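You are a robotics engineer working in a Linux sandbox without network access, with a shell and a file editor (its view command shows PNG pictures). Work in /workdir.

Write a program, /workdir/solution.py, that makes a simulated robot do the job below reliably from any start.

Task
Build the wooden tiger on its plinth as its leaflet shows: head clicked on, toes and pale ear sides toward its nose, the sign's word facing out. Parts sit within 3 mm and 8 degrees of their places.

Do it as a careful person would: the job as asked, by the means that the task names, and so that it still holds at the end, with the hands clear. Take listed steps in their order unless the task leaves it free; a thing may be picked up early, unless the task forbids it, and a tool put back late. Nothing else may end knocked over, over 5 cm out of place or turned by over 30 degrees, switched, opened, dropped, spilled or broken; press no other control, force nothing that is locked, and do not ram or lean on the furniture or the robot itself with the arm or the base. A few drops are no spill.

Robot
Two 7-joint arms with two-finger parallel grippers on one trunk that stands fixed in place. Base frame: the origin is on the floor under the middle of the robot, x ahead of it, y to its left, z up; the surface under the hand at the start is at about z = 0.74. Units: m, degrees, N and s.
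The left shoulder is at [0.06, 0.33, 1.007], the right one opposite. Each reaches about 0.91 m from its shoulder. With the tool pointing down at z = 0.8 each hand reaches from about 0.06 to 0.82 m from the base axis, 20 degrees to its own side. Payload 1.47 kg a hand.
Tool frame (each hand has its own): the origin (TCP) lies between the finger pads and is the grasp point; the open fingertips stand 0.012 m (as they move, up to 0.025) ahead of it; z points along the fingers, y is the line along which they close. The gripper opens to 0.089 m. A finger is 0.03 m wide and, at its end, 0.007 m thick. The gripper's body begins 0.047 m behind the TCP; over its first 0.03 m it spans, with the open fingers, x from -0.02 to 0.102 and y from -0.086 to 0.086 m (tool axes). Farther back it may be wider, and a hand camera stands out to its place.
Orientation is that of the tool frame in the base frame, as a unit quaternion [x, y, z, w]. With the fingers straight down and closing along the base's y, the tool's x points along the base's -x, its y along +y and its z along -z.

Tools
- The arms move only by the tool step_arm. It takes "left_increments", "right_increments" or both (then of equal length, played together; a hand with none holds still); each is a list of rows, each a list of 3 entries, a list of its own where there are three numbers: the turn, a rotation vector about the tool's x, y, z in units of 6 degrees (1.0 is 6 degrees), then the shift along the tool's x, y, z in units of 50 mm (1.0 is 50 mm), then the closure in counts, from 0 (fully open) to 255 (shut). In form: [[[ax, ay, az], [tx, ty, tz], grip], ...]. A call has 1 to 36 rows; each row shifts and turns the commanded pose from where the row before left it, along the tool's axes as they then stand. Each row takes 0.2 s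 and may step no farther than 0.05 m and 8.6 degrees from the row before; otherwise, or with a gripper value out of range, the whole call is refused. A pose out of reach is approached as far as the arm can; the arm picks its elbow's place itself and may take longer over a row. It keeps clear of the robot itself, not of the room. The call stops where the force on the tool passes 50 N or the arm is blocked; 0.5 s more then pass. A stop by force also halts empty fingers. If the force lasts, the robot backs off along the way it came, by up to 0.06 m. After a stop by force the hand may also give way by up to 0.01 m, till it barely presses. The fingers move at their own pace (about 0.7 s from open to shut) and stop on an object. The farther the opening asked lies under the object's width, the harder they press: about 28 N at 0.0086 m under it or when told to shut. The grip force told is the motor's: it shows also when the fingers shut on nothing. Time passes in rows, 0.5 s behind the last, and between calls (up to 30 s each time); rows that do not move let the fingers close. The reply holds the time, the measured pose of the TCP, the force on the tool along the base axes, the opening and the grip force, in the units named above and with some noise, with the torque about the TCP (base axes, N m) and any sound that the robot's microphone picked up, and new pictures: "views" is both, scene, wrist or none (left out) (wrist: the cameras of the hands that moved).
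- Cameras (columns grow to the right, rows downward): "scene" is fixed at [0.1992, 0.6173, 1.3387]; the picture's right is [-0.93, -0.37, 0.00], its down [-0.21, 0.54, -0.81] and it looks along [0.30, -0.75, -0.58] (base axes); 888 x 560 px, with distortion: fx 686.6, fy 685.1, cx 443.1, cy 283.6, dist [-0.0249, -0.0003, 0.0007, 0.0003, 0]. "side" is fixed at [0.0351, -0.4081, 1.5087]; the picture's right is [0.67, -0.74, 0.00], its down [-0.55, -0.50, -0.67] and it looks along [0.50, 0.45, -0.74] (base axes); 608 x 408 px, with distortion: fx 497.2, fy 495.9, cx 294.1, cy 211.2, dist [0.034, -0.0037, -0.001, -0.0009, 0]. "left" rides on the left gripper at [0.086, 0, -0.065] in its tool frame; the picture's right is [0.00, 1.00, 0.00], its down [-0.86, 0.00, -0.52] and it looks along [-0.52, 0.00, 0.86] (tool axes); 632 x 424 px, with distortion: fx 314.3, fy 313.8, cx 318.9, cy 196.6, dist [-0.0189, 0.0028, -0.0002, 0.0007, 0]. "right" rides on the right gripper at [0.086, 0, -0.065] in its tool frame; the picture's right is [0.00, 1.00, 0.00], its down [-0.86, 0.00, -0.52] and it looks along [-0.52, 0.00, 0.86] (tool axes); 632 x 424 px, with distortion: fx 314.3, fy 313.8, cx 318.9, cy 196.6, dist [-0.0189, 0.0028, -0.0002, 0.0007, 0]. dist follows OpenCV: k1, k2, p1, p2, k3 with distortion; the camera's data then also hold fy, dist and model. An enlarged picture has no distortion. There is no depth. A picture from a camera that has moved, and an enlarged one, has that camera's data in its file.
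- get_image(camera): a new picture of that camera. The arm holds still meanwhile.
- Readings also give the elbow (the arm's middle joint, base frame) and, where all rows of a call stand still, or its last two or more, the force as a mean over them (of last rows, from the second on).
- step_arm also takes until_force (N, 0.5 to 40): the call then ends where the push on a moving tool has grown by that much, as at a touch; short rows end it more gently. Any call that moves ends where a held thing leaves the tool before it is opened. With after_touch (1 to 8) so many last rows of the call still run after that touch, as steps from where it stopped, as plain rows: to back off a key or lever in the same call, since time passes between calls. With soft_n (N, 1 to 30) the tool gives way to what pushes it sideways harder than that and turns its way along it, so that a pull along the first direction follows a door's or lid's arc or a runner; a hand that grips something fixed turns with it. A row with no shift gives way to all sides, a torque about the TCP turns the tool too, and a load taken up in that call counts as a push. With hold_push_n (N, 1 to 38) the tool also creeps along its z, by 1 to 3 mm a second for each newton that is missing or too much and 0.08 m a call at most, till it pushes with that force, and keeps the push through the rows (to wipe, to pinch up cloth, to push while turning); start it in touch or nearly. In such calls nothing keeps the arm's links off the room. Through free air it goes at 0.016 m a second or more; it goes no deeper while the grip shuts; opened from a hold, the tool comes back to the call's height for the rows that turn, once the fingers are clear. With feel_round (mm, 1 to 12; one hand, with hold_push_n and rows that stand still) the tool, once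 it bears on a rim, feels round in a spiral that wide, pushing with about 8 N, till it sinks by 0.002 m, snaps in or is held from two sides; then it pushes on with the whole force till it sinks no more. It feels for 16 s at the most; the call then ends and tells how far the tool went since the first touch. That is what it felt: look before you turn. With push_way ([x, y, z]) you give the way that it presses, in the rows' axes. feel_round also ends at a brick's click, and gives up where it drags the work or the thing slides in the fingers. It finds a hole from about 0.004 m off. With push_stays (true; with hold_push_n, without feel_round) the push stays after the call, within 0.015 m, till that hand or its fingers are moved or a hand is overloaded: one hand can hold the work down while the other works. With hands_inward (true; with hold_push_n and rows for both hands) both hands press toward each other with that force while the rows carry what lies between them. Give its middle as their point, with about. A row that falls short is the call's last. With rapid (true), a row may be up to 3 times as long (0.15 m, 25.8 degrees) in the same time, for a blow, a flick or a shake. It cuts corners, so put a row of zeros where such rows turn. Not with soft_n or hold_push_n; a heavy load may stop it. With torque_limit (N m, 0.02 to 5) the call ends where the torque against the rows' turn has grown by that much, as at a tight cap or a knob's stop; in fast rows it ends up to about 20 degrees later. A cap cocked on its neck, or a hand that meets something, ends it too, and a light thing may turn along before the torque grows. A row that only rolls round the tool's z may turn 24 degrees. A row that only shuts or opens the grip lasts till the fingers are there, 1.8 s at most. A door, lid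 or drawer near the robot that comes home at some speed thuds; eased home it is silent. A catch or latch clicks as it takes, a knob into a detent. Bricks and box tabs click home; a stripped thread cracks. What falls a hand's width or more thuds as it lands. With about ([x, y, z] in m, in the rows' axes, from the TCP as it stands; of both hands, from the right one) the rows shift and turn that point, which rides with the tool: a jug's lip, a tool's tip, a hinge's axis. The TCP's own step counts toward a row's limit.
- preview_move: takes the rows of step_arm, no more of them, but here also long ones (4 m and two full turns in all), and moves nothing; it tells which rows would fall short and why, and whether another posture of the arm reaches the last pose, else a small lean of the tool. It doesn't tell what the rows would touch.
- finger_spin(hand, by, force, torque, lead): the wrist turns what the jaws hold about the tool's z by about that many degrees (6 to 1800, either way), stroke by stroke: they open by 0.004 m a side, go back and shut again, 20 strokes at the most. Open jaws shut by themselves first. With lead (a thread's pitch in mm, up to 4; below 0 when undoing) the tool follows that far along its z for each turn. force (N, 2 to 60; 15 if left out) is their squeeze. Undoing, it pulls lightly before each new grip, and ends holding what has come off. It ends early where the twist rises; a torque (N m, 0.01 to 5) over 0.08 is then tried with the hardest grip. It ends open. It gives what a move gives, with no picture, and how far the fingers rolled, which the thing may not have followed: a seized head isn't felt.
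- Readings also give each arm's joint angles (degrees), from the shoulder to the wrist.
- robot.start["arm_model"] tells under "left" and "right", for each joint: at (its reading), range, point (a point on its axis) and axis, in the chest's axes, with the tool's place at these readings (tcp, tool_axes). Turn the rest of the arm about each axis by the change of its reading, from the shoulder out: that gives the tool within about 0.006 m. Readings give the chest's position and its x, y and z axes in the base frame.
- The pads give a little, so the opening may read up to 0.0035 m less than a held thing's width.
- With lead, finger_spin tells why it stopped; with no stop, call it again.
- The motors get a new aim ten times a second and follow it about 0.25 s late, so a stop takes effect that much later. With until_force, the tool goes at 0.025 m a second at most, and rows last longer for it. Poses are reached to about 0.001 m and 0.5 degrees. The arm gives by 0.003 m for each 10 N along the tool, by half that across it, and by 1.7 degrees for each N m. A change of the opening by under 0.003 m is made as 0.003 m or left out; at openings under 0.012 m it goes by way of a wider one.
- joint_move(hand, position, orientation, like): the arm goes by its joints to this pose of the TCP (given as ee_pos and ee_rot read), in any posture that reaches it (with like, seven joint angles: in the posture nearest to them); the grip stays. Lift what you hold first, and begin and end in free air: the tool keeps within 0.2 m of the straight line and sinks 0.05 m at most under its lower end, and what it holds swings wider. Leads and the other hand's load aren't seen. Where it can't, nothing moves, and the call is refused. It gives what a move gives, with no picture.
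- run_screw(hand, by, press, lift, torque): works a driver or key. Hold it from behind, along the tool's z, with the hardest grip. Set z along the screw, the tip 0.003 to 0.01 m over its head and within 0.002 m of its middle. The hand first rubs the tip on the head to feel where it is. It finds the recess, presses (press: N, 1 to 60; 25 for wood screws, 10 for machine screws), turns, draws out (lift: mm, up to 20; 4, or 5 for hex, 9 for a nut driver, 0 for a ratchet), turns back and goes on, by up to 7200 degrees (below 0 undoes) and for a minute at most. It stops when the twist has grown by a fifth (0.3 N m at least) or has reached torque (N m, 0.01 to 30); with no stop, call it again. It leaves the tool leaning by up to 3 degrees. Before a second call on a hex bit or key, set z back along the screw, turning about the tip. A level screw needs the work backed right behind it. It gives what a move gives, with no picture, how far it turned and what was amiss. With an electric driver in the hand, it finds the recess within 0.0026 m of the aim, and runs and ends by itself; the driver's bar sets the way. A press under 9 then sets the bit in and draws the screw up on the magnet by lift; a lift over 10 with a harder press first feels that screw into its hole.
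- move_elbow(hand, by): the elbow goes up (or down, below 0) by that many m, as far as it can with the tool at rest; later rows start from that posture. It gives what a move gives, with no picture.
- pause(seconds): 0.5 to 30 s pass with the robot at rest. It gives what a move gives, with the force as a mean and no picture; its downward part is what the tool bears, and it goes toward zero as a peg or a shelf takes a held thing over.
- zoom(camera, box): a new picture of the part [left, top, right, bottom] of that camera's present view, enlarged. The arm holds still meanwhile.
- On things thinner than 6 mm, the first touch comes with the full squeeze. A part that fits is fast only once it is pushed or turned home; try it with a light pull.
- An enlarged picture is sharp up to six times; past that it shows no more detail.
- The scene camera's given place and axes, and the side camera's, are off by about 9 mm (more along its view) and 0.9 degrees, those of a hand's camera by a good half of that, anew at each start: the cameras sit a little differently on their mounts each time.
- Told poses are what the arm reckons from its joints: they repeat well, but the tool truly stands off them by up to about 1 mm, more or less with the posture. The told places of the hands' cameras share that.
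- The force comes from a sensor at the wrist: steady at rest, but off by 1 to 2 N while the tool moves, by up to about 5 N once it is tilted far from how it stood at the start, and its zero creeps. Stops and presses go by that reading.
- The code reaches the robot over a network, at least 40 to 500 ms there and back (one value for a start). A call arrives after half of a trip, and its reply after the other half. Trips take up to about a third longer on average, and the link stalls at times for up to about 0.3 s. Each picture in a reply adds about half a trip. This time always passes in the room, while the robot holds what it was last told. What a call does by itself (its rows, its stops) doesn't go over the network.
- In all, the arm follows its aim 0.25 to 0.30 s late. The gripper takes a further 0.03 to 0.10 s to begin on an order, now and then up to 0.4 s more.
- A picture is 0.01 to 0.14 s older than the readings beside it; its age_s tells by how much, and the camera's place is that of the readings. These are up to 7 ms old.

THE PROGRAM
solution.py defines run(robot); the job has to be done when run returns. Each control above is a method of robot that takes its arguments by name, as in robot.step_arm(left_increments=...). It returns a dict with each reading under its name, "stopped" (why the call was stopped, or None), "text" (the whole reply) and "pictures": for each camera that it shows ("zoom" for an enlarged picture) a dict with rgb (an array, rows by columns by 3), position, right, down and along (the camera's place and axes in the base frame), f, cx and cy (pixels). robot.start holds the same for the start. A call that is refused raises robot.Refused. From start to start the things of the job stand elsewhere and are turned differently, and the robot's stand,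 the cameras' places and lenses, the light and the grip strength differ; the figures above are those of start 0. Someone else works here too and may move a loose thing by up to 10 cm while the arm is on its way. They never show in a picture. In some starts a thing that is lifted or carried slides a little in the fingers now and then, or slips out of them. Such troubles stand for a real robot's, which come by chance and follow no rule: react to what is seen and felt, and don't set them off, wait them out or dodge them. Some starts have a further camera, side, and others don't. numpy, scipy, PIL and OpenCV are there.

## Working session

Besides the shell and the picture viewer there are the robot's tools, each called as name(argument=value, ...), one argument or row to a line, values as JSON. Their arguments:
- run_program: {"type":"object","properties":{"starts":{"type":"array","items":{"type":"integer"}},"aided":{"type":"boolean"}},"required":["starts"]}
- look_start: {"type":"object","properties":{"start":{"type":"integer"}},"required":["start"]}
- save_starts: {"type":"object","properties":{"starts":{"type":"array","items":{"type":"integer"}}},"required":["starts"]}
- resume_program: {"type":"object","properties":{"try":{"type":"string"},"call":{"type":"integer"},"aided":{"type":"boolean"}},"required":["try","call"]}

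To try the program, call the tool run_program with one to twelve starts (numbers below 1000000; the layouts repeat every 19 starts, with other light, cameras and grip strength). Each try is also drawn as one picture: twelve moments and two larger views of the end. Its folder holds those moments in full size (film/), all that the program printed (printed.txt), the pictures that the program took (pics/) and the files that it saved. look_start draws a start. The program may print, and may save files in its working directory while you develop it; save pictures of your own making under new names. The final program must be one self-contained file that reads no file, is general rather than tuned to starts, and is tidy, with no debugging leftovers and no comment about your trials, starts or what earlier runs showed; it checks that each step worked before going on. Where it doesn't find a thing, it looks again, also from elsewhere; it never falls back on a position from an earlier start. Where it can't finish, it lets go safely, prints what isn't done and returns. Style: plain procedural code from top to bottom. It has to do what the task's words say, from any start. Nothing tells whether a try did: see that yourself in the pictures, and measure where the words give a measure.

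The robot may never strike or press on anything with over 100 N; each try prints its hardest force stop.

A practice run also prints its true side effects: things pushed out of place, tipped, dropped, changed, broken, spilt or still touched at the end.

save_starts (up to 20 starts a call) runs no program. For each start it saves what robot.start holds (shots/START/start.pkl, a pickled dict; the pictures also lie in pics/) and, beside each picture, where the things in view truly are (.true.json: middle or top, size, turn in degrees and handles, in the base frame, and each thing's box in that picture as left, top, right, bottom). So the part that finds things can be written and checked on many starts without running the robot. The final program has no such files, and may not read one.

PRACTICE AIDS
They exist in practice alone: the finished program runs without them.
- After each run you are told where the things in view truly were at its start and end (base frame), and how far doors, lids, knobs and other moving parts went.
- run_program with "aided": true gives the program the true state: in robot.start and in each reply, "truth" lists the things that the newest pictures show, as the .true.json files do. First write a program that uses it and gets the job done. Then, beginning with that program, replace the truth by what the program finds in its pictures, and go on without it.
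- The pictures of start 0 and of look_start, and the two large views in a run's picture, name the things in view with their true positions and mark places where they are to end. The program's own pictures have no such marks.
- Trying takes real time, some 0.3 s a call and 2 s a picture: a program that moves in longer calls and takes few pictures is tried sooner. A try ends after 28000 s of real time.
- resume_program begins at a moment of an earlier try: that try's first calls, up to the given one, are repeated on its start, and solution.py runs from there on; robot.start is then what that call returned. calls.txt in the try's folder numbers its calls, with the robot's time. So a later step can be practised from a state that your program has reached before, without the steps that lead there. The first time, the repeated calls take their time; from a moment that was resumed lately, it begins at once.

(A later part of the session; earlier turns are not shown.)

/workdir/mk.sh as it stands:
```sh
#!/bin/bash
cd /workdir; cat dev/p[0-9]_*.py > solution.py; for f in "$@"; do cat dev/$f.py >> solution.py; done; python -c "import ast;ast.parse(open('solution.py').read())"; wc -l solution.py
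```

```bash
cd /workdir; cat dev/p8_build.py; cat dev/log.py dev/slip.py
```

```text
# ---------------------------------------------------------------- handling

def look_in_hand(hand, reach):
    """Measure how the held part sits in the fingers, where it may have slid or swung.

    Tells whether it is as the picture shows, as far as other parts let it be seen.
    """
    load = state["load"][hand]
    kind, T = load["part"]["kind"], tool(hand) @ load["held"]
    view = snap(hand, np.r_[outline_of(kind, T), outline_of(kind, shifted(T, -reach * Z))])
    others, down = fingers_in(view) + neighbours(kind, T), -view["tool"][2, :3] * (1, 0, 1)
    if support(view, SHAPES[kind], T, others)[1] < 0.3 * support(view, SHAPES[kind], T, fingers_in(view))[1]:
        return True
    stiffness, pads = prior((0.003, 0.0005, 0.003), (1.5, 5, 4)), (fingertip(load["width"]) - 0.006) * Z

    def fitted(start, within=0.001):
        held = fit(SHAPES[kind], [(view, view["tool"], others)], start, stiffness, within)
        return held, *support(view, SHAPES[kind], view["tool"] @ held, others)
    stayed = fitted(load["held"])
    moved = first_good(fitted(nudged(load["held"], np.r_[drop * down, np.radians(angle) * Y], pads), reach)
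                       for angle in (0, -15, 15, -35, 35) for drop in (0, 0.008))
    held, share, _ = moved if moved[1] > stayed[1] + 0.03 else stayed
    if kind == "sign":
        held, share, _ = fitted(inverse(view["tool"]) @ by_its_word(view, view["tool"] @ held, others))
    if share > 0.55:
        load["held"] = held
    return share > 0.55


def take(hand, part, grasp, way, others=()):
    """Close the fingers on a part, coming at it against the direction way and steering by pictures."""
    kind, views = part["kind"], []
    set_fingers(hand, grasp["opening"])
    outside = shifted(part["pose"] @ grasp["tool"], way * STAND_OFF)
    travel(hand, outside)
    try:
        for reach, least in ((0.006, GOOD_FIT), (0.002, 0.45)):
            views.append(snap(hand, outline_of(kind, part["pose"])))
            part["pose"] = measure(part, views, reach, least, sink=0.004 if others else 0.0015, others=others)
            G = part["pose"] @ grasp["tool"]
            G = shifted(G, max(0, 0.0015 - clearance(finger_shape(grasp["width"]), G, np.zeros((0, 3)))) * Z)
            if len(views) == 1:
                outside = shifted(G, way * STAND_OFF)
                slide(hand, shifted(G, way * 0.045))
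            if apart(tool(hand), G)[0] > 0.0008:
                slide(hand, G, 0.005, touch=True, until_force=7)
            if apart(tool(hand), G)[0] > 0.003:
                raise Mishap(f"the fingers met something on their way to the {kind}")
        held = inverse(tool(hand)) @ part["pose"]
        gap = set_fingers(hand, 0)
        if not -0.0055 < gap - grasp["width"] < 0.003:
            raise Mishap(f"the fingers did not close on the {kind} as they should")
    except Mishap:
        grasp["cost"] += 1
        set_fingers(hand, grasp["opening"])
        slide(hand, outside, 0.02)
        raise
    held = shifted(held, -(held @ grasp["tool"])[1, 3] * Y)
    state["load"][hand] = {"part": part, "held": held, "width": gap, "opening": grasp["opening"], "misses": 0}
    part["pose"] = None


def let_go(hand, way):
    """Open the fingers and back off along a direction."""
    load, state["load"][hand] = state["load"][hand], None
    set_fingers(hand, load["opening"])
    slide(hand, shifted(tool(hand), way * STAND_OFF), 0.02)


def lower_and_let_go(hand):
    """Leave the held part on whatever lies under it."""
    slide(hand, shifted(tool(hand), (state["table"] - tool(hand)[2, 3]) * Z), 0.005, touch=True, until_force=4)
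    let_go(hand, Z)


def present_grasp(hand):
    load = state["load"][hand]
    return {"tool": inverse(load["held"]), "width": load["width"], "opening": load["opening"], "fits": True}


def set_aside(hand):
    """Put the held part down on a free piece of the table."""
    load = state["load"][hand]
    part = load["part"]
    T = plan_setting_down(hand, present_grasp(hand), part["kind"])
    if T is None:
        raise Mishap(f"there is no free place for the {part['kind']}")
    park(other(hand))
    carry(hand, shifted(T, 0.04 * Z) @ inverse(load["held"]))
    look_in_hand(hand, 0.005)
    slide(hand, shifted(T, 0.025 * Z) @ inverse(load["held"]), 0.01)
    slide(hand, shifted(T, -0.01 * Z) @ inverse(load["held"]), 0.0015, touch=True, until_force=4)
    part["pose"] = T
    let_go(hand, Z)
    part["pose"] = measure(part, [snap(hand, outline_of(part["kind"], T))], 0.006)


def pass_over(giver, goal):
    """Pass the held part to the other hand, in a grasp that suits its goal. Tells whether there was a way to."""
    taker, load = other(giver), state["load"][giver]
    part = load["part"]
    for _ in range(3):
        plan = plan_passing(part["kind"], [(0, (giver, present_grasp(giver)))], goal)
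        if plan is None:
            return False
        *_, grasp, T = plan
        planned = load["held"]
        park(taker)
        carry(giver, T @ inverse(planned))
        if not look_in_hand(giver, 0.005):
            return False
        if passing_cost(part["kind"], present_grasp(giver), grasp) < np.inf and apart(planned, load["held"])[1] < 10:
            break
    part["pose"] = tool(giver) @ load["held"]
    try:
        take(taker, part, grasp, -(part["pose"] @ grasp["tool"])[:3, 2],
             [(body, tool(giver)) for body in PALM + finger_shape(load["width"])])
    finally:
        part["pose"] = None
    let_go(giver, -tool(giver)[:3, 2])
    return True


# ---------------------------------------------------------------- building

# Where to tap for a hole that is not quite at its measured place, in two rounds: close round it, then farther out.
TAPS = (ring(0.0008, 0)[[0, 12, 4, 16, 8, 20]], ring(0.0015, 0)[1::2])


def goal_of(step):
    _, host, place, _ = STEPS[step]
    return part_called(host)["pose"] @ pose(np.array(place) / 1000)


def built(step):
    return next((part for part in state["parts"] if part["step"] == step), None)


def in_place(step, T):
    """Whether a part is in its place, allowing for the error of a single look. A head that is not clicked on stands proud."""
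    middle = bounds(STEPS[step][0]).mean(0)
    off = apply(T, middle) - apply(goal_of(step), middle)
    angle = lean(T[:3, 2]) if step == RUFF else apart(T, goal_of(step))[1]
    return np.linalg.norm(off[:2]) < 0.0045 and abs(off[2]) < 0.003 and angle < 7


def suits(hand, step):
    """Whether a hand can put its part in place as it holds it now."""
    grasp, goal = present_grasp(hand), goal_of(step)
    return slant(grasp, goal) < 52 and station(STEPS[step][0], goal, None)(hand, grasp) < np.inf


def sighting_place(hand, G, host):
    """A tool pose near G from which the held part hides little of the part that is to take it."""
    kind, points = host["kind"], thinned(obstacles())
    others, near = neighbours(kind, host["pose"], host), posture(hand, G)
    options = []
    for shift in grid((-0.12, -0.08, -0.04, 0, 0.04), (-0.12, -0.06, 0, 0.06, 0.12), (0.01, 0.04, 0.07)):
        spot = shifted(G, about(Z, heading(G[:3, 0])) @ shift)
        seen = shown(planned_view(hand, spot), kind, host["pose"], others)
        options.append((2 * np.linalg.norm(shift) - np.sqrt(seen), spot))

    def further(spot):
        angles = posture(hand, spot, near)
        return np.inf if angles is None else 60 * max(0, 0.02 - swing_clearance(hand, angles, angles, points))
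    return next((spot for _, spot in cheapest(options, further)), G)


def settle(hand, T):
    """Move the held part to a pose, and on till its foot stands truly there."""
    held = state["load"][hand]["held"]
    for _ in range(4):
        slide(hand, T @ inverse(held), 0.003)
        if np.linalg.norm(((tool(hand) @ held) - T)[:2, 3]) < 0.00025:
            break


def press(hand, force):
    """Push straight down up to a force, which the arm meets with about a millimetre of give for each newton."""
    return slide(hand, shifted(tool(hand), -(0.001 * force + 0.002) * Z), 0.001, touch=True, until_force=force)


def correct_depth(hand, excess):
    """Note that the held part hangs lower than it seemed to. Pictures err along the camera's line of sight."""
    load = state["load"][hand]
    T = tool(hand) @ load["held"]
    sight = sight_line(planned_view(hand, tool(hand)), T[:3, 3])
    way = np.r_[sight[:2] / max(sight[2], np.linalg.norm(sight[:2])), 1]
    load["held"] = inverse(tool(hand)) @ shifted(T, -excess * way)


def push_home(hand, step, taps):
    """Lower the held part into its place, tapping round for it where it lands on the rim. Tells whether it went in."""
    goal, load, depth = goal_of(step), state["load"][hand], STEPS[step][3] / 1000
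    inside = depth - (0.0017 if step == HEAD else 0.0035)

    def height():
        return (tool(hand) @ load["held"] - goal)[2, 3]

    def tap(offset, top):
        aim = goal @ pose(offset)
        settle(hand, shifted(aim, (top + 0.002) * Z))
        slide(hand, shifted(aim, -0.003 * Z) @ inverse(load["held"]), 0.0007, touch=True, until_force=4)
    tap(0 * Z, depth)
    if depth + 0.0018 < height() < depth + 0.009:
        correct_depth(hand, height() - depth - 0.0007)
        tap(0 * Z, height())
    for offset in taps:
        if height() > inside:
            tap(offset, max(height(), depth))
    if step != HEAD and 0.001 < height() < inside:
        press(hand, 8)
    return height() < (inside if step == HEAD else 0.003)


def click_head(hand, force):
    """Press the head on with the shut fingertips, since it would slide in a grip. Tells whether it clicked."""
    head = part_called("head")
    across = head["pose"][:3, :3] @ X * np.sign(tool(hand)[:3, 0] @ head["pose"][:3, 0])
    top = apply(head["pose"], (0, 0, bounds("head")[1, 2] + fingertip(0)))
    G = pose(top, downward(heading(across)))
    travel(hand, shifted(G, 0.05 * Z))
    set_fingers(hand, 0)
    slide(hand, shifted(G, 0.006 * Z), 0.01)
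    slide(hand, shifted(G, -0.006 * Z), 0.001, touch=True, until_force=4)
    replies = [press(hand, force), slide(hand, shifted(G, 0.06 * Z), 0.01)]
    set_fingers(hand, OPEN)
    return any("snap" in str(reply.get("heard")) for reply in replies)


def mount(hand, step):
    """Put the held part in its place, and see that it sits there."""
    kind, host_kind, _, depth = STEPS[step]
    load, host, views = state["load"][hand], part_called(host_kind), []
    part = load["part"]

    def over(height):
        return shifted(goal_of(step), (depth / 1000 + height) * Z) @ inverse(load["held"])
    park(other(hand))
    carry(hand, sighting_place(hand, over(0.02), host))
    for reach in (0.006, 0.003):
        if not look_in_hand(hand, reach) or not suits(hand, step):
            load["misses"] += 1
            return
        views.insert(0, snap(hand, outline_of(host_kind, host["pose"])))
        set_pose(host, measure(host, views, reach, tilt=0.5))
        if len(views) == 1:
            travel(hand, over(0.012))
    if not push_home(hand, step, TAPS[load["misses"] % 2]):
        load["misses"] += 1
        slide(hand, over(0.02), 0.005)
        return
    if step == HEAD:
        press(hand, 11)
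    part["pose"], clicked = goal_of(step), False
    let_go(hand, Z)
    for force in (26, 38) if step == HEAD else ():
        if not clicked:
            part["pose"] = measure(part, [snap(hand, outline_of(kind, part["pose"]))], 0.008, sink=0.008)
            clicked = click_head(hand, force)
            part["pose"] = goal_of(step)
    part["pose"] = measure(part, [snap(hand, outline_of(kind, part["pose"]))], 0.004, sink=0.003)
    if not clicked and not in_place(step, part["pose"]):
        raise Mishap(f"the {kind} does not sit in its place")
    part["step"] = step
    set_pose(part, part["pose"])


def loose():
    return [part for part in located() if part["step"] is None and part["kind"] not in BASES]


def litter():
    """The loose parts that have fallen onto the plinth, the topmost first."""
    plinth, found = part_called("plinth")["pose"], []
    for part in loose() if plinth is not None else ():
        local = apply(inverse(plinth) @ part["pose"], SKINS[part["kind"]])
        if (np.abs(local[:, :2]) < bounds("plinth")[1, :2]).all(1).any():
            found.append(part)
    return sorted(found, key=lambda part: -middle_of(part["kind"], part["pose"])[2])


def blocked(step):
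    """Whether a fallen part lies where a step's part has to go."""
    return any(clearance(SHAPES[STEPS[step][0]], shifted(goal_of(step), lift * Z), outline) < 0.004
               for outline in [apply(part["pose"], SKINS[part["kind"]]) for part in litter()] for lift in (0, 0.03))


def fetch(step):
    """Pick up the part for a step, but first whatever has fallen onto the plinth."""
    kind = None if step is None else STEPS[step][0]
    for parts in [[part] for part in litter()] + [[part for part in loose() if part["kind"] == kind]]:
        plans = [(plan, part) for part in parts
                 if (plan := plan_transfer(part, goal_of(step) if part["kind"] == kind else None))]
        if plans:
            (_, hand, grasp), part = min(plans, key=lambda pair: pair[0][0])
            park(other(hand))
            take(hand, part, grasp, Z)
            slide(hand, shifted(tool(hand), 0.02 * Z), 0.01)
            return
    raise Mishap(f"there is no way to take up the {kind or 'fallen part'}")


def holder():
    return next((hand for hand in HANDS if state["load"][hand]), None)


def advance(step):
    """Do the next thing that a step needs, or with no step, clear the plinth."""
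    hand = holder()
    load = state["load"].get(hand)
    if load is None:
        fetch(step)
    elif step is None or load["part"]["kind"] != STEPS[step][0] or load["misses"] > 3 or blocked(step):
        set_aside(hand)
    elif suits(hand, step):
        mount(hand, step)
    elif not (look_in_hand(hand, 0.005) and pass_over(hand, goal_of(step))):
        set_aside(hand)


def confirm(part):
    """Look whether a part is still where it was and faces the same way. Forget its place if it has gone."""
    kind = part["kind"]
    view = None if part["pose"] is None else look_at(kind, part["pose"], part)
    if view is not None:
        near = measure(part, [view], 0.005, 0, sink=0.002)
        T, share, _ = best_twin(kind, near, view, part, 1.15)
        if share < GOOD_FIT or part["step"] is not None and not sits(part["step"], T):
            part["step"] = None
        set_pose(part, T if share >= GOOD_FIT else None)


def sits(step, T):
    """Whether a part is on the tiger, as far as a look from afar can tell."""
    distance, angle = apart(T, built(step)["pose"], bounds(STEPS[step][0]).mean(0))
    return distance < 0.007 and (step == RUFF or angle < 9)


def inspect():
    """Look over the tiger, but for the parts that later ones hold down."""
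    for step in reversed(range(len(STEPS))):
        if built(step) and not (step in LEGS and built(BODY) or step in (BODY, RUFF) and built(HEAD)):
            confirm(built(step))


def adopt():
    """Count the loose parts that are found sitting in their places as put on."""
    for step, (kind, host, *_) in enumerate(STEPS):
        if not built(step) and not missing(["plinth"]) and (host == "plinth" or part_called(host)["step"] is not None):
            for part in located():
                if part["kind"] == kind and part["step"] is None and in_place(step, part["pose"]):
                    part["step"] = step
                    set_pose(part, part["pose"])


def find_base(base, volumes):
    """Find the plinth or the stand. If it shows nowhere, it is still in its place, under something that fell."""
    last = base["pose"]
    confirm(base)
    find_standing([[base["kind"]]], volumes)
    if base["pose"] is None:
        set_pose(base, last)


def take_stock():
    """Find out where every part is, and look again from elsewhere for those that are missing."""
    for hand in 2 * HANDS:
        if tool(hand)[2, 3] < 0.99:
            slide(hand, raised(tool(hand), 1.0), touch=True)
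    for variant in range(3):
        views = survey(variant)
        state["calibrated"] = state["calibrated"] or set_up_cameras(views)
        if not state["calibrated"]:
            continue
        map_clutter(views)
        volumes = colour_volumes(views)
        for kind in BASES:
            find_base(part_called(kind), volumes)
        if variant == 0:
            for part in loose():
                confirm(part)
            inspect()
        find_in_stand()
        if "background" in state and missing():
            find_fallen(views)
        find_standing(SEARCH_ORDER, volumes)
        map_clutter(views)
        if "background" not in state:
            state["background"] = strange_volume(views)
        if not missing():
            break
    adopt()


def next_step():
    """The first step that is still to do and has its part at hand, or None. The head and all under it come first."""
    for step, (kind, *_) in enumerate(STEPS):
        if not built(step):
            loose = [part for part in state["parts"] if part["kind"] == kind and part["step"] is None]
            if len(loose) > len(missing([kind])) and not missing(["plinth"]):
                return step
            if step <= HEAD:
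                break
    return None


def begin(robot):
    start = robot.start
    state.update(
        robot=robot, readings=dict(start), table=0.74, clutter=np.zeros((0, 3)), calibrated=False, mishaps=0,
        chest=pose(start["chest position"], np.transpose(start["chest axes"])),
        arm={hand: {key: np.array(value, float) for key, value in start["arm_model"][hand].items()} for hand in HANDS},
        camera=dict.fromkeys(HANDS, CAMERA), offset=dict.fromkeys(HANDS, np.eye(4)), opening=dict.fromkeys(HANDS, OPEN),
        counts=dict.fromkeys(HANDS, 0), load=dict.fromkeys(HANDS),
        parts=[{"kind": kind, "pose": None, "step": None} for kind in ["plinth", "stand"] + [step[0] for step in STEPS]])
    state["lens"] = {hand: make_view(hand, start["pictures"][hand]) for hand in HANDS}


def finish():
    """Put down what the hands still hold, take them clear and say what is not done."""
    for hand, action in itertools.product(HANDS, (set_aside, lower_and_let_go, park)):
        try:
            if state["load"][hand] or action is park:
                action(hand)
        except Mishap as what:
            print(f"At the end, {what}.")
    undone = [STEPS[step][0] for step in range(len(STEPS)) if not built(step)]
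    print(f"Not put on: {', '.join(undone)}." if undone else "The tiger is built.")


def run(robot):
    begin(robot)
    unsure = True
    for _ in range(90):
        try:
            if unsure:
                take_stock()
                unsure = False
            if next_step() is None and not litter() and not holder():
                break
            advance(next_step())
            if next_step() is None and not holder():
                inspect()
                unsure = bool(missing())
        except Mishap as what:
            print(f"Taking stock, since {what}.")
            unsure, state["mishaps"] = True, state["mishaps"] + 1
            if state["mishaps"] > 8:
                break
    finish()


# ======== practice logging only
import pickle, time, copy, traceback, resource
LOG = dict(events=[], views=[], lines=[], calls=0, t0=time.time())
def note(*a):
    LOG["lines"].append("[%d %.0fs] " % (LOG["calls"], state["readings"]["time"]) + " ".join(str(x) for x in a))
def f1(v, n=1): return "(" + " ".join("%.*f" % (n, x) for x in np.ravel(v)) + ")"
def dd(A, B, kind=None):
    m = bounds(kind).mean(0) if kind else np.zeros(3)
    return f1((apply(B, m) - apply(A, m)) * 1e3) + f1(np.degrees(turn_vector(B[:3, :3] @ A[:3, :3].T)))
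def frozen():
    return copy.deepcopy({k: v for k, v in state.items() if k not in ("robot", "readings", "lens", "clutter", "bare", "background")})
def wrapped(name):
    def deco(w):
        orig = globals()[name]
        globals()[name] = lambda *a, **k: w(orig, *a, **k)
    return deco
@wrapped("call")
def _(o, name, **k):
    try: r = o(name, **k)
    except Exception as e: note("REFUSED", name, k if name != "step_arm" else "", [f1(reading(h, "joint angles"), 0) for h in HANDS], e); raise
    LOG["calls"] += 1
    if r.get("truth"): LOG["truth"] = r["truth"]
    if name == "step_arm":
        h = "left" if "left_increments" in k else "right"
        opt = {a[:7]: b for a, b in k.items() if "incr" not in a and a != "push_way"}
        if opt and opt != {"until_f": 7} or r["stopped"] or r.get("heard"):
            extra = [l for l in r["text"].split("\n") if not l.startswith(("time", "left", "right", "chest", "stopped in"))]
            note("   ", h[0], opt, "rel", f1((tool(h)[:3, 3] - LOG.get("home", 0)) * 1e3), "F", f1(reading(h, "ft_force")), f1(reading(h, "torque"), 2), "gap", r[h + "_finger_gap"], "TOUCH" if "as much as was asked" in (r["stopped"] or "") else (r["stopped"] or "")[17:120], extra or "")
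    elif r.get("stopped") or r.get("heard"): note("STOP", name, r["stopped"], r.get("heard"), [f1(tool(h)[:3, 3] * 1e3, 0) for h in HANDS])
    return r
@wrapped("make_view")
def _(o, hand, picture):
    v = o(hand, picture); v["n"] = len(LOG["views"])
    LOG["views"].append(dict(hand=hand, pic=dict(picture, rgb=cv2.imencode(".png", picture["rgb"])[1]), state=frozen(), readings={k: v for k, v in state["readings"].items() if k.startswith(("left", "right", "time"))}, call=LOG["calls"], view=v if len(LOG["views"]) < 12 else dict(tool=v["tool"]), truth=LOG.get("truth")))
    return v
@wrapped("refit")
def _(o, kind, T, views, reach, *a, **k):
    r = o(kind, T, views, reach, *a, **k)
    LOG["events"].append(("refit", kind, T, [v["n"] for v in views], reach, r))
    if not LOG.get("quiet"): note("  refit", kind, [v["n"] for v in views], dd(T, r[0], kind), "%.2f %d" % r[1:])
    return r
@wrapped("identify")
def _(o, guesses):
    n, before = len(LOG["events"]), len(missing()); LOG["quiet"] = True
    try: o(guesses)
    finally: LOG["quiet"] = False
    E = LOG["events"][n:]
    if E:
        best = max(E[-24:], key=lambda e: (e[5][1] - .45) * e[5][2]); rivals = [e for e in E if e[1] != best[1] or apart(e[5][0], best[5][0])[1] > 15 and best[1] != "ruff"]
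        rv = max(rivals, key=lambda e: (e[5][1] - .45) * e[5][2]) if rivals else None
        note("identify", best[1], best[3], len(E) - 1, f1(middle_of(best[1], best[5][0]) * 1e3, 0), "yaw %.0f" % heading(best[5][0][:3, 0]), "%.2f %d" % best[5][1:], "rival %s %.2f %d" % (rv[1], *rv[5][1:]) if rv else "", "OK" if len(missing()) < before else "rejected")
@wrapped("search_round")
def _(o, centre, radius):
    n = len(LOG["views"]); before = [p for p in missing()]; LOG["best"] = []; r = o(centre, radius)
    got = [p for p in before if p["pose"] is not None]
    if len(LOG["views"]) > n: note("search", f1(centre * 1e3, 0), "r %.0f" % (radius * 1e3), list(range(n, len(LOG["views"]))), r, LOG["best"], [(p["kind"], f1(middle_of(p["kind"], p["pose"]) * 1e3, 0), f1(p["pose"][2, :3], 2)) for p in got])
    return r
@wrapped("best_free_fit")
def _(o, kind, guesses, views):
    R = o(kind, guesses, views)
    for r in [R]:
        LOG["best"].append("%s %.2f" % (kind, r[1]))
        for v in views: LOG["events"].append(("refit", kind, r[0], [v["n"]], 0, (r[0], r[1] + .0001 * len(views), 0)))
    return R
@wrapped("measure")
def _(o, part, views, *a, **k):
    if LOG.get("quiet"): return o(part, views, *a, **k)
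    n = len(LOG["events"]); LOG["quiet"] = True; T = part["pose"]
    try: return o(part, views, *a, **k)
    finally:
        LOG["quiet"] = False; E = LOG["events"][n:]; b = max(E, key=lambda e: e[5][1] + .04 * (e is E[0]))
        note("  measure", part["kind"], b[3], dd(T, b[5][0], part["kind"]), "%.2f %d" % b[5][1:], "x%d" % len(E) if len(E) > 1 else "")
@wrapped("confirm")
def _(o, part):
    n = len(LOG["events"]); LOG["quiet"] = True; T, step = part["pose"], part["step"]
    try: return o(part)
    finally:
        LOG["quiet"] = False; E = LOG["events"][n:]
        if E: note("  confirm", part["kind"], step, E[0][3], "GONE" if part["pose"] is None else dd(T, part["pose"], part["kind"]), " ".join("%.2f/%d" % e[5][1:] for e in E[-len(twins(part["kind"])):][:4]), "UNBUILT" if step != part["step"] else "")
        elif T is not None: note("  confirm", part["kind"], "NO VIEW")
@wrapped("set_up_cameras")
def _(o, views):
    LOG["quiet"] = True; r = o(views); LOG["quiet"] = False
    note("cameras", r, "table %.1f" % (state["table"] * 1e3)); return r
@wrapped("first_good")
def _(o, fits):
    r = o(fits); LOG["support"] = r[1]; return r
@wrapped("look_in_hand")
def _(o, hand, *a):
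    L = state["load"][hand]; A = L["held"]; LOG["support"] = -1
    try: return o(hand, *a)
    finally: note("  in hand", [len(LOG["views"]) - 1], dd(A, L["held"], L["part"]["kind"]), "%.2f" % LOG["support"])
@wrapped("take")
def _(o, hand, part, grasp, *a):
    note("take", hand, part["kind"], f1(grasp["tool"][:3, 3] * 1e3, 0), "slant %.0f" % slant(grasp, part["pose"]), "cost %.1f" % grasp["cost"])
    o(hand, part, grasp, *a); note("  gap %.1f of %.1f" % (state["opening"][hand] * 1e3, grasp["width"] * 1e3))
@wrapped("push_home")
def _(o, hand, step, *a):
    home = goal_of(step) @ inverse(state["load"][hand]["held"]); note("push", STEPS[step][0], "home", f1(home[:3, 3] * 1e3)); LOG["home"] = home[:3, 3]
    r = o(hand, step, *a); note("  pushed", STEPS[step][0], dd(home, tool(hand))); return r
@wrapped("mount")
def _(o, hand, step):
    o(hand, step); G = goal_of(step); p = built(step)
    if p: note("MOUNTED", step, STEPS[step][0], dd(np.eye(4), inverse(G) @ p["pose"], p["kind"]))
@wrapped("set_aside")
def _(o, hand): note("SET ASIDE", hand); o(hand)
@wrapped("pass_over")
def _(o, hand, goal): note("PASS", hand); r = o(hand, goal); note("  passed", r); return r
@wrapped("plan_transfer")
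def _(o, part, goal):
    t = time.process_time(); r = o(part, goal); note("  plan", part["kind"], r and "%.1f" % r[0], "cpu %.0f" % (time.process_time() - t)); return r
@wrapped("follow")
def _(o, hand, poses, **k):
    if state["load"][hand] and len(poses) > 3 and not k and np.linalg.norm((poses[-1] - poses[0])[:2, 3]) > .02:
        r = o(hand, poses); note("  low way", f1([(G[2, 3] - poses[0][2, 3]) * 1e3 for G in poses], 0), "off", dd(poses[-1], tool(hand))); return r
    return o(hand, poses, **k)
@wrapped("correct_depth")
def _(o, hand, e): note("  DEPTH %.1f" % (e * 1e3)); o(hand, e)
@wrapped("find_way")
def _(o, hand, goal):
    r = o(hand, goal)
    if r[0] < 0.015: note("  tight way", hand, "%.0f" % (r[0] * 1e3))
    return r
_print = print
def print(*a):
    note("PRINT", *a); _print("[%d]" % LOG["calls"], *[str(x)[:110] for x in a])
@wrapped("run")
def _(o, robot):
    try: o(robot)
    except Exception: note(traceback.format_exc()); _print(traceback.format_exc()[-400:])
    finally:
        for v in LOG["views"]: v["tool"] = v.pop("view")["tool"]
        open("log.txt", "w").write("\n".join(LOG["lines"]) + "\n")
        pickle.dump(dict(readings={k: v for k, v in state["readings"].items() if k.startswith(("left", "right", "time"))}, views=LOG["views"], events=LOG["events"], state=dict(frozen(), clutter=state["clutter"], bare=state.get("bare"), background=state.get("background")), start={k: v for k, v in robot.start.items() if k != "pictures"}), open("log.pkl", "wb"))
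        _print("built", sum(p["step"] is not None for p in state["parts"]), "calls", LOG["calls"], "cpu %.0f" % time.process_time(), "MB %d" % (resource.getrusage(0).ru_maxrss / 1024))


# ======== practice only: let chosen parts fall on their way
SLIP = {}
@wrapped("begin")
def _(o, robot):
    o(robot); rng = np.random.default_rng(int(robot.start["pictures"]["left"]["rgb"].sum()) % 100000)
    SLIP.update(rng=rng, steps=set(rng.choice([0, 2, 4, 5, 6, 6, 7, 8, 9, 10, 10, 10, 9], 4).tolist())); note("WILL DROP", SLIP["steps"])
@wrapped("swing")
def _(o, hand, goal, angles, *a):
    if state["load"][hand] and next_step() in SLIP["steps"]:
        SLIP["steps"].remove(next_step()); f = SLIP["rng"].choice([0, .1, .4, .7, 1])
        now = reading(hand, "joint angles"); mid = now + f * (angles - now)
        if f: o(hand, chain(hand, mid)[2] @ state["offset"][hand], mid)
        load = state["load"][hand]; state["load"][hand] = None
        note("DROP", load["part"]["kind"], f, f1(middle_of(load["part"]["kind"], tool(hand) @ load["held"]) * 1e3, 0))
        set_fingers(hand, load["opening"]); set_fingers(hand, 0)
        raise Mishap("the %s was dropped" % load["part"]["kind"])
    o(hand, goal, angles, *a)
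```

```bash
cd /workdir; cp -r dev keep/dev_ctx5; ./mk.sh log slip
```

```text
2330 solution.py
```

run_program(
  starts=[11,18,8],
)

```text
start 11: the program ran to its end; ended at 1100 s after 662 calls; force stops 0; side effects: none; picture: runs/018_start11/film.png
truly, at the start (base frame, m): tiger plinth middle [0.477, 0.067, 0.751], turned -159.0 degrees; front leg middle [0.368, 0.2, 0.774], turned 67.0 degrees; front leg middle [0.376, 0.288, 0.774], turned 61.0 degrees; hind leg middle [0.319, 0.172, 0.774], turned 89.0 degrees; hind leg middle [0.267, 0.325, 0.774], turned -50.0 degrees; tiger body middle [0.492, 0.296, 0.779], turned -57.0 degrees; neck ruff middle [0.28, 0.052, 0.747], turned -30.0 degrees; tiger ear middle [0.468, -0.085, 0.763], turned -89.0 degrees; tiger ear middle [0.469, -0.135, 0.763], turned -89.0 degrees; tiger tail middle [0.558, -0.153, 0.747], turned -130.0 degrees; name sign middle [0.416, -0.142, 0.761], turned -89.0 degrees; tiger head middle [0.282, -0.048, 0.763], turned 16.0 degrees; parts stand middle [0.444, -0.141, 0.748], turned -89.0 degrees; long rose stem middle [0.505, -0.338, 0.832], turned -90.0 degrees; short rose stem middle [0.445, -0.34, 0.812], turned -90.0 degrees; leaf sprig middle [0.385, -0.34, 0.795], turned -90.0 degrees
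truly, at the end (base frame, m): tiger plinth middle [0.477, 0.067, 0.751], turned -159.0 degrees; front leg middle [0.529, 0.09, 0.788], turned -159.0 degrees; front leg middle [0.541, 0.058, 0.788], turned -159.0 degrees; hind leg middle [0.451, 0.022, 0.788], turned -158.0 degrees; hind leg middle [0.438, 0.054, 0.788], turned -158.0 degrees; tiger body middle [0.484, 0.053, 0.851], turned -159.0 degrees; neck ruff middle [0.529, 0.071, 0.871], turned 126.0 degrees; tiger ear middle [0.519, 0.084, 0.931], turned -159.0 degrees; tiger ear middle [0.531, 0.055, 0.931], turned -159.0 degrees; tiger tail middle [0.422, 0.03, 0.896], turned -159.0 degrees; name sign middle [0.463, 0.104, 0.771], turned -159.0 degrees; tiger head middle [0.535, 0.073, 0.902], turned -159.0 degrees; leaf sprig middle [0.385, -0.4, 0.795], turned -90.0 degrees; leaf sprig middle [0.325, -0.34, 0.795], turned -90.0 degrees; short rose stem middle [0.445, -0.4, 0.812], turned -90.0 degrees; leaf sprig middle [0.385, -0.34, 0.795], turned -90.0 degrees
truly, parts that move: light switch rocker turns from -7 (shut) to 7 (open) degrees: 7 at the start, 7 to 7 on the way, 7 at the end
[63] Taking stock, since the front leg was dropped.
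[312] Taking stock, since the head was dropped.
[500] Taking stock, since the sign was dropped.
[662] The tiger is built.
built 11 calls 662 cpu 209 MB 701

start 18: the program ran to its end; ended at 2358 s after 926 calls; force stops 0; side effects: none; picture: runs/018_start18/film.png
truly, at the start (base frame, m): tiger plinth middle [0.363, 0.079, 0.751], turned -58.0 degrees; front leg middle [0.505, 0.035, 0.774], turned 37.0 degrees; front leg middle [0.548, 0.341, 0.774], turned 142.0 degrees; hind leg middle [0.506, 0.179, 0.774], turned 125.0 degrees; hind leg middle [0.508, 0.242, 0.774], turned 158.0 degrees; tiger body middle [0.582, 0.091, 0.779], turned 101.0 degrees; neck ruff middle [0.383, -0.168, 0.747], turned 146.0 degrees; tiger ear middle [0.552, -0.136, 0.763], turned -103.0 degrees; tiger ear middle [0.541, -0.185, 0.763], turned -103.0 degrees; tiger tail middle [0.54, -0.042, 0.748], turned 89.0 degrees; name sign middle [0.488, -0.178, 0.761], turned -103.0 degrees; tiger head middle [0.37, -0.261, 0.763], turned 99.0 degrees; long rose stem middle [0.555, -0.338, 0.832], turned -90.0 degrees; short rose stem middle [0.495, -0.34, 0.812], turned -90.0 degrees; leaf sprig middle [0.435, -0.34, 0.795], turned -90.0 degrees; parts stand middle [0.515, -0.185, 0.748], turned -103.0 degrees
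truly, at the end (base frame, m): tiger plinth middle [0.363, 0.079, 0.751], turned -58.0 degrees; front leg middle [0.361, 0.144, 0.788], turned -58.0 degrees; front leg middle [0.332, 0.126, 0.788], turned -58.0 degrees; hind leg middle [0.412, 0.062, 0.788], turned -57.0 degrees; hind leg middle [0.384, 0.044, 0.788], turned -58.0 degrees; tiger body middle [0.376, 0.088, 0.851], turned -58.0 degrees; neck ruff middle [0.35, 0.129, 0.871], turned -65.0 degrees; tiger ear middle [0.34, 0.118, 0.931], turned -57.0 degrees; tiger ear middle [0.366, 0.134, 0.931], turned -57.0 degrees; tiger tail middle [0.412, 0.032, 0.896], turned -58.0 degrees; name sign middle [0.166, 0.058, 0.049], turned -60.0 degrees; tiger head middle [0.347, 0.135, 0.902], turned -58.0 degrees; leaf sprig middle [0.375, -0.34, 0.795], turned -90.0 degrees; leaf sprig middle [0.435, -0.4, 0.795], turned -90.0 degrees; moss block middle [0.335, -0.59, 0.758], turned -90.0 degrees; leaf sprig middle [0.435, -0.34, 0.795], turned -90.0 degrees
truly, parts that move: light switch rocker turns from -7 (shut) to 7 (open) degrees: 7 at the start, 7 to 7 on the way, 7 at the end
[65] Taking stock, since the front leg was dropped.
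[288] Taking stock, since the ruff was dropped.
[471] Taking stock, since the tail was dropped.
[568] Taking stock, since the sign was dropped.
[756] Taking stock, since the sign is not where it was.
[926] Not put on: sign.
built 10 calls 926 cpu 889 MB 835

start 8: the program ran to its end; ended at 867 s after 390 calls; force stops 0; side effects: wt head is still touched; picture: runs/018_start8/film.png
truly, at the start (base frame, m): tiger plinth middle [0.412, 0.13, 0.751], turned -84.0 degrees; front leg middle [0.37, 0.293, 0.774], turned 72.0 degrees; front leg middle [0.34, 0.407, 0.774], turned 169.0 degrees; hind leg middle [0.52, 0.086, 0.774], turned -136.0 degrees; hind leg middle [0.282, 0.102, 0.774], turned 136.0 degrees; tiger body middle [0.457, 0.374, 0.779], turned 1.0 degrees; neck ruff middle [0.326, -0.038, 0.747], turned 171.0 degrees; tiger ear middle [0.537, -0.092, 0.763], turned -102.0 degrees; tiger ear middle [0.527, -0.141, 0.763], turned -102.0 degrees; tiger tail middle [0.23, -0.027, 0.747], turned 129.0 degrees; name sign middle [0.474, -0.134, 0.761], turned -102.0 degrees; tiger head middle [0.304, -0.147, 0.763], turned -178.0 degrees; long rose stem middle [0.505, -0.288, 0.832], turned -90.0 degrees; parts stand middle [0.501, -0.14, 0.748], turned -102.0 degrees; short rose stem middle [0.445, -0.29, 0.812], turned -90.0 degrees; leaf sprig middle [0.385, -0.29, 0.795], turned -90.0 degrees
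truly, at the end (base frame, m): tiger plinth middle [0.412, 0.13, 0.751], turned -84.0 degrees; front leg middle [0.438, 0.189, 0.788], turned -84.0 degrees; front leg middle [0.404, 0.186, 0.788], turned -84.0 degrees; hind leg middle [0.448, 0.093, 0.788], turned -84.0 degrees; hind leg middle [0.414, 0.089, 0.788], turned -85.0 degrees; tiger body middle [0.427, 0.132, 0.851], turned -84.0 degrees; neck ruff middle [0.422, 0.181, 0.871], turned 147.0 degrees; tiger ear middle [0.537, -0.092, 0.763], turned -102.0 degrees; tiger ear middle [0.527, -0.141, 0.763], turned -102.0 degrees; tiger tail middle [0.23, -0.027, 0.747], turned 129.0 degrees; name sign middle [0.474, -0.134, 0.761], turned -102.0 degrees; tiger head middle [0.155, 0.152, 0.772], turned 161.0 degrees; leaf sprig middle [0.385, -0.35, 0.795], turned -90.0 degrees; moss block middle [0.285, -0.54, 0.758], turned -90.0 degrees; leaf sprig middle [0.325, -0.29, 0.795], turned -90.0 degrees; short rose stem middle [0.445, -0.35, 0.812], turned -90.0 degrees
[236] Taking stock, since the head was dropped.
[390] Not put on: head, ear, ear, tail, sign.
built 6 calls 390 cpu 240 MB 713
```

```bash
cd /workdir; grep -v "^\S* \S*     [lr] " runs/018_start8/log.txt | awk -F'[][ ]' '$2>=225' | grep -v confirm | cut -c1-170 | head -80
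```

```text
[227 392s]   measure head [67] (0.2 -0.5 0.8)(0.1 -0.1 -0.1) 1.00 765 
[230 397s]   measure head [67, 68] (0.1 0.0 0.4)(0.0 0.1 0.0) 1.00 847 
[231 399s]   gap 56.0 of 56.0
[233 405s]   low way (0 0 0 0 4 16 16 22 22 22 32 54 78 103 127 142) off (0.1 0.4 0.0)(-0.0 0.1 0.1)
[234 406s] DROP head 0.1 (369 134 930)
[236 409s] PRINT Taking stock, since the head was dropped.
[274 491s] search (342 457 742) r 21 [85] False ['head 0.10'] []
[276 499s] search (480 74 910) r 17 [86] False ['head 0.34'] []
[278 510s] search (511 -96 762) r 60 [87] False ['head 0.44'] []
[280 517s] search (492 -184 763) r 60 [88] False ['head 0.60'] []
[282 528s] search (408 175 762) r 60 [89] False ['head 0.47'] []
[284 539s] search (417 85 762) r 60 [90] False ['head 0.47'] []
[286 549s] identify head [91] 21 (156 147 763) yaw 98 0.37 572 rival head 0.34 567 rejected
[288 552s] identify head [92] 16 (183 160 763) yaw -98 0.14 494 rival head 0.12 472 rejected
[290 554s] identify head [93] 16 (117 157 762) yaw -83 0.14 487 rival head 0.15 490 rejected
[315 608s] search (268 -246 753) r 64 [104] False ['head 0.15'] []
[318 617s] search (265 463 760) r 41 [105] False ['head 0.06'] []
[320 623s] search (445 463 759) r 40 [106] False ['head 0.18'] []
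[322 629s] search (342 458 742) r 18 [107] False ['head 0.13'] []
[325 639s] search (511 -96 762) r 60 [108] False ['head 0.54'] []
[327 645s] search (492 -184 763) r 60 [109] False ['head 0.50'] []
[329 656s] search (408 175 762) r 60 [110] False ['head 0.00'] []
[333 679s] search (417 85 762) r 60 [111, 112] False ['head 0.83', 'head 0.41'] []
[335 702s] identify head [113] 22 (151 161 762) yaw -82 0.51 421 rival head 0.25 434 rejected
[336 702s] identify head [114] 10 (185 166 762) yaw -80 0.14 424 rival head 0.08 669 rejected
[337 702s] identify head [115] 14 (124 156 762) yaw -78 0.15 434 rival head 0.11 435 rejected
[366 765s] search (625 310 772) r 40 [126] False ['head 0.29'] []
[368 771s] search (445 464 758) r 42 [127] False ['head 0.28'] []
[370 778s] search (262 456 751) r 34 [128] False ['head 0.15'] []
[373 786s] search (228 -187 778) r 70 [129] False ['head 0.23'] []
[375 793s] search (511 -97 762) r 60 [130] False ['head 0.46'] []
[377 799s] search (492 -184 762) r 60 [131] False ['head 0.40'] []
[382 824s] search (408 175 762) r 60 [132, 133] False ['head 0.62', 'head -0.10'] []
[384 850s] search (417 85 762) r 60 [134] False ['head -0.10'] []
[386 859s] identify head [135] 22 (155 159 763) yaw -81 0.36 510 rival head 0.34 520 rejected
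[388 862s] identify head [136] 15 (165 175 763) yaw 116 0.11 512 rival head 0.12 527 rejected
[389 862s] identify head [137] 4 (189 132 763) yaw 154 0.09 464 rival head 0.09 512 rejected
[390 867s] PRINT Not put on: head, ear, ear, tail, sign.
```

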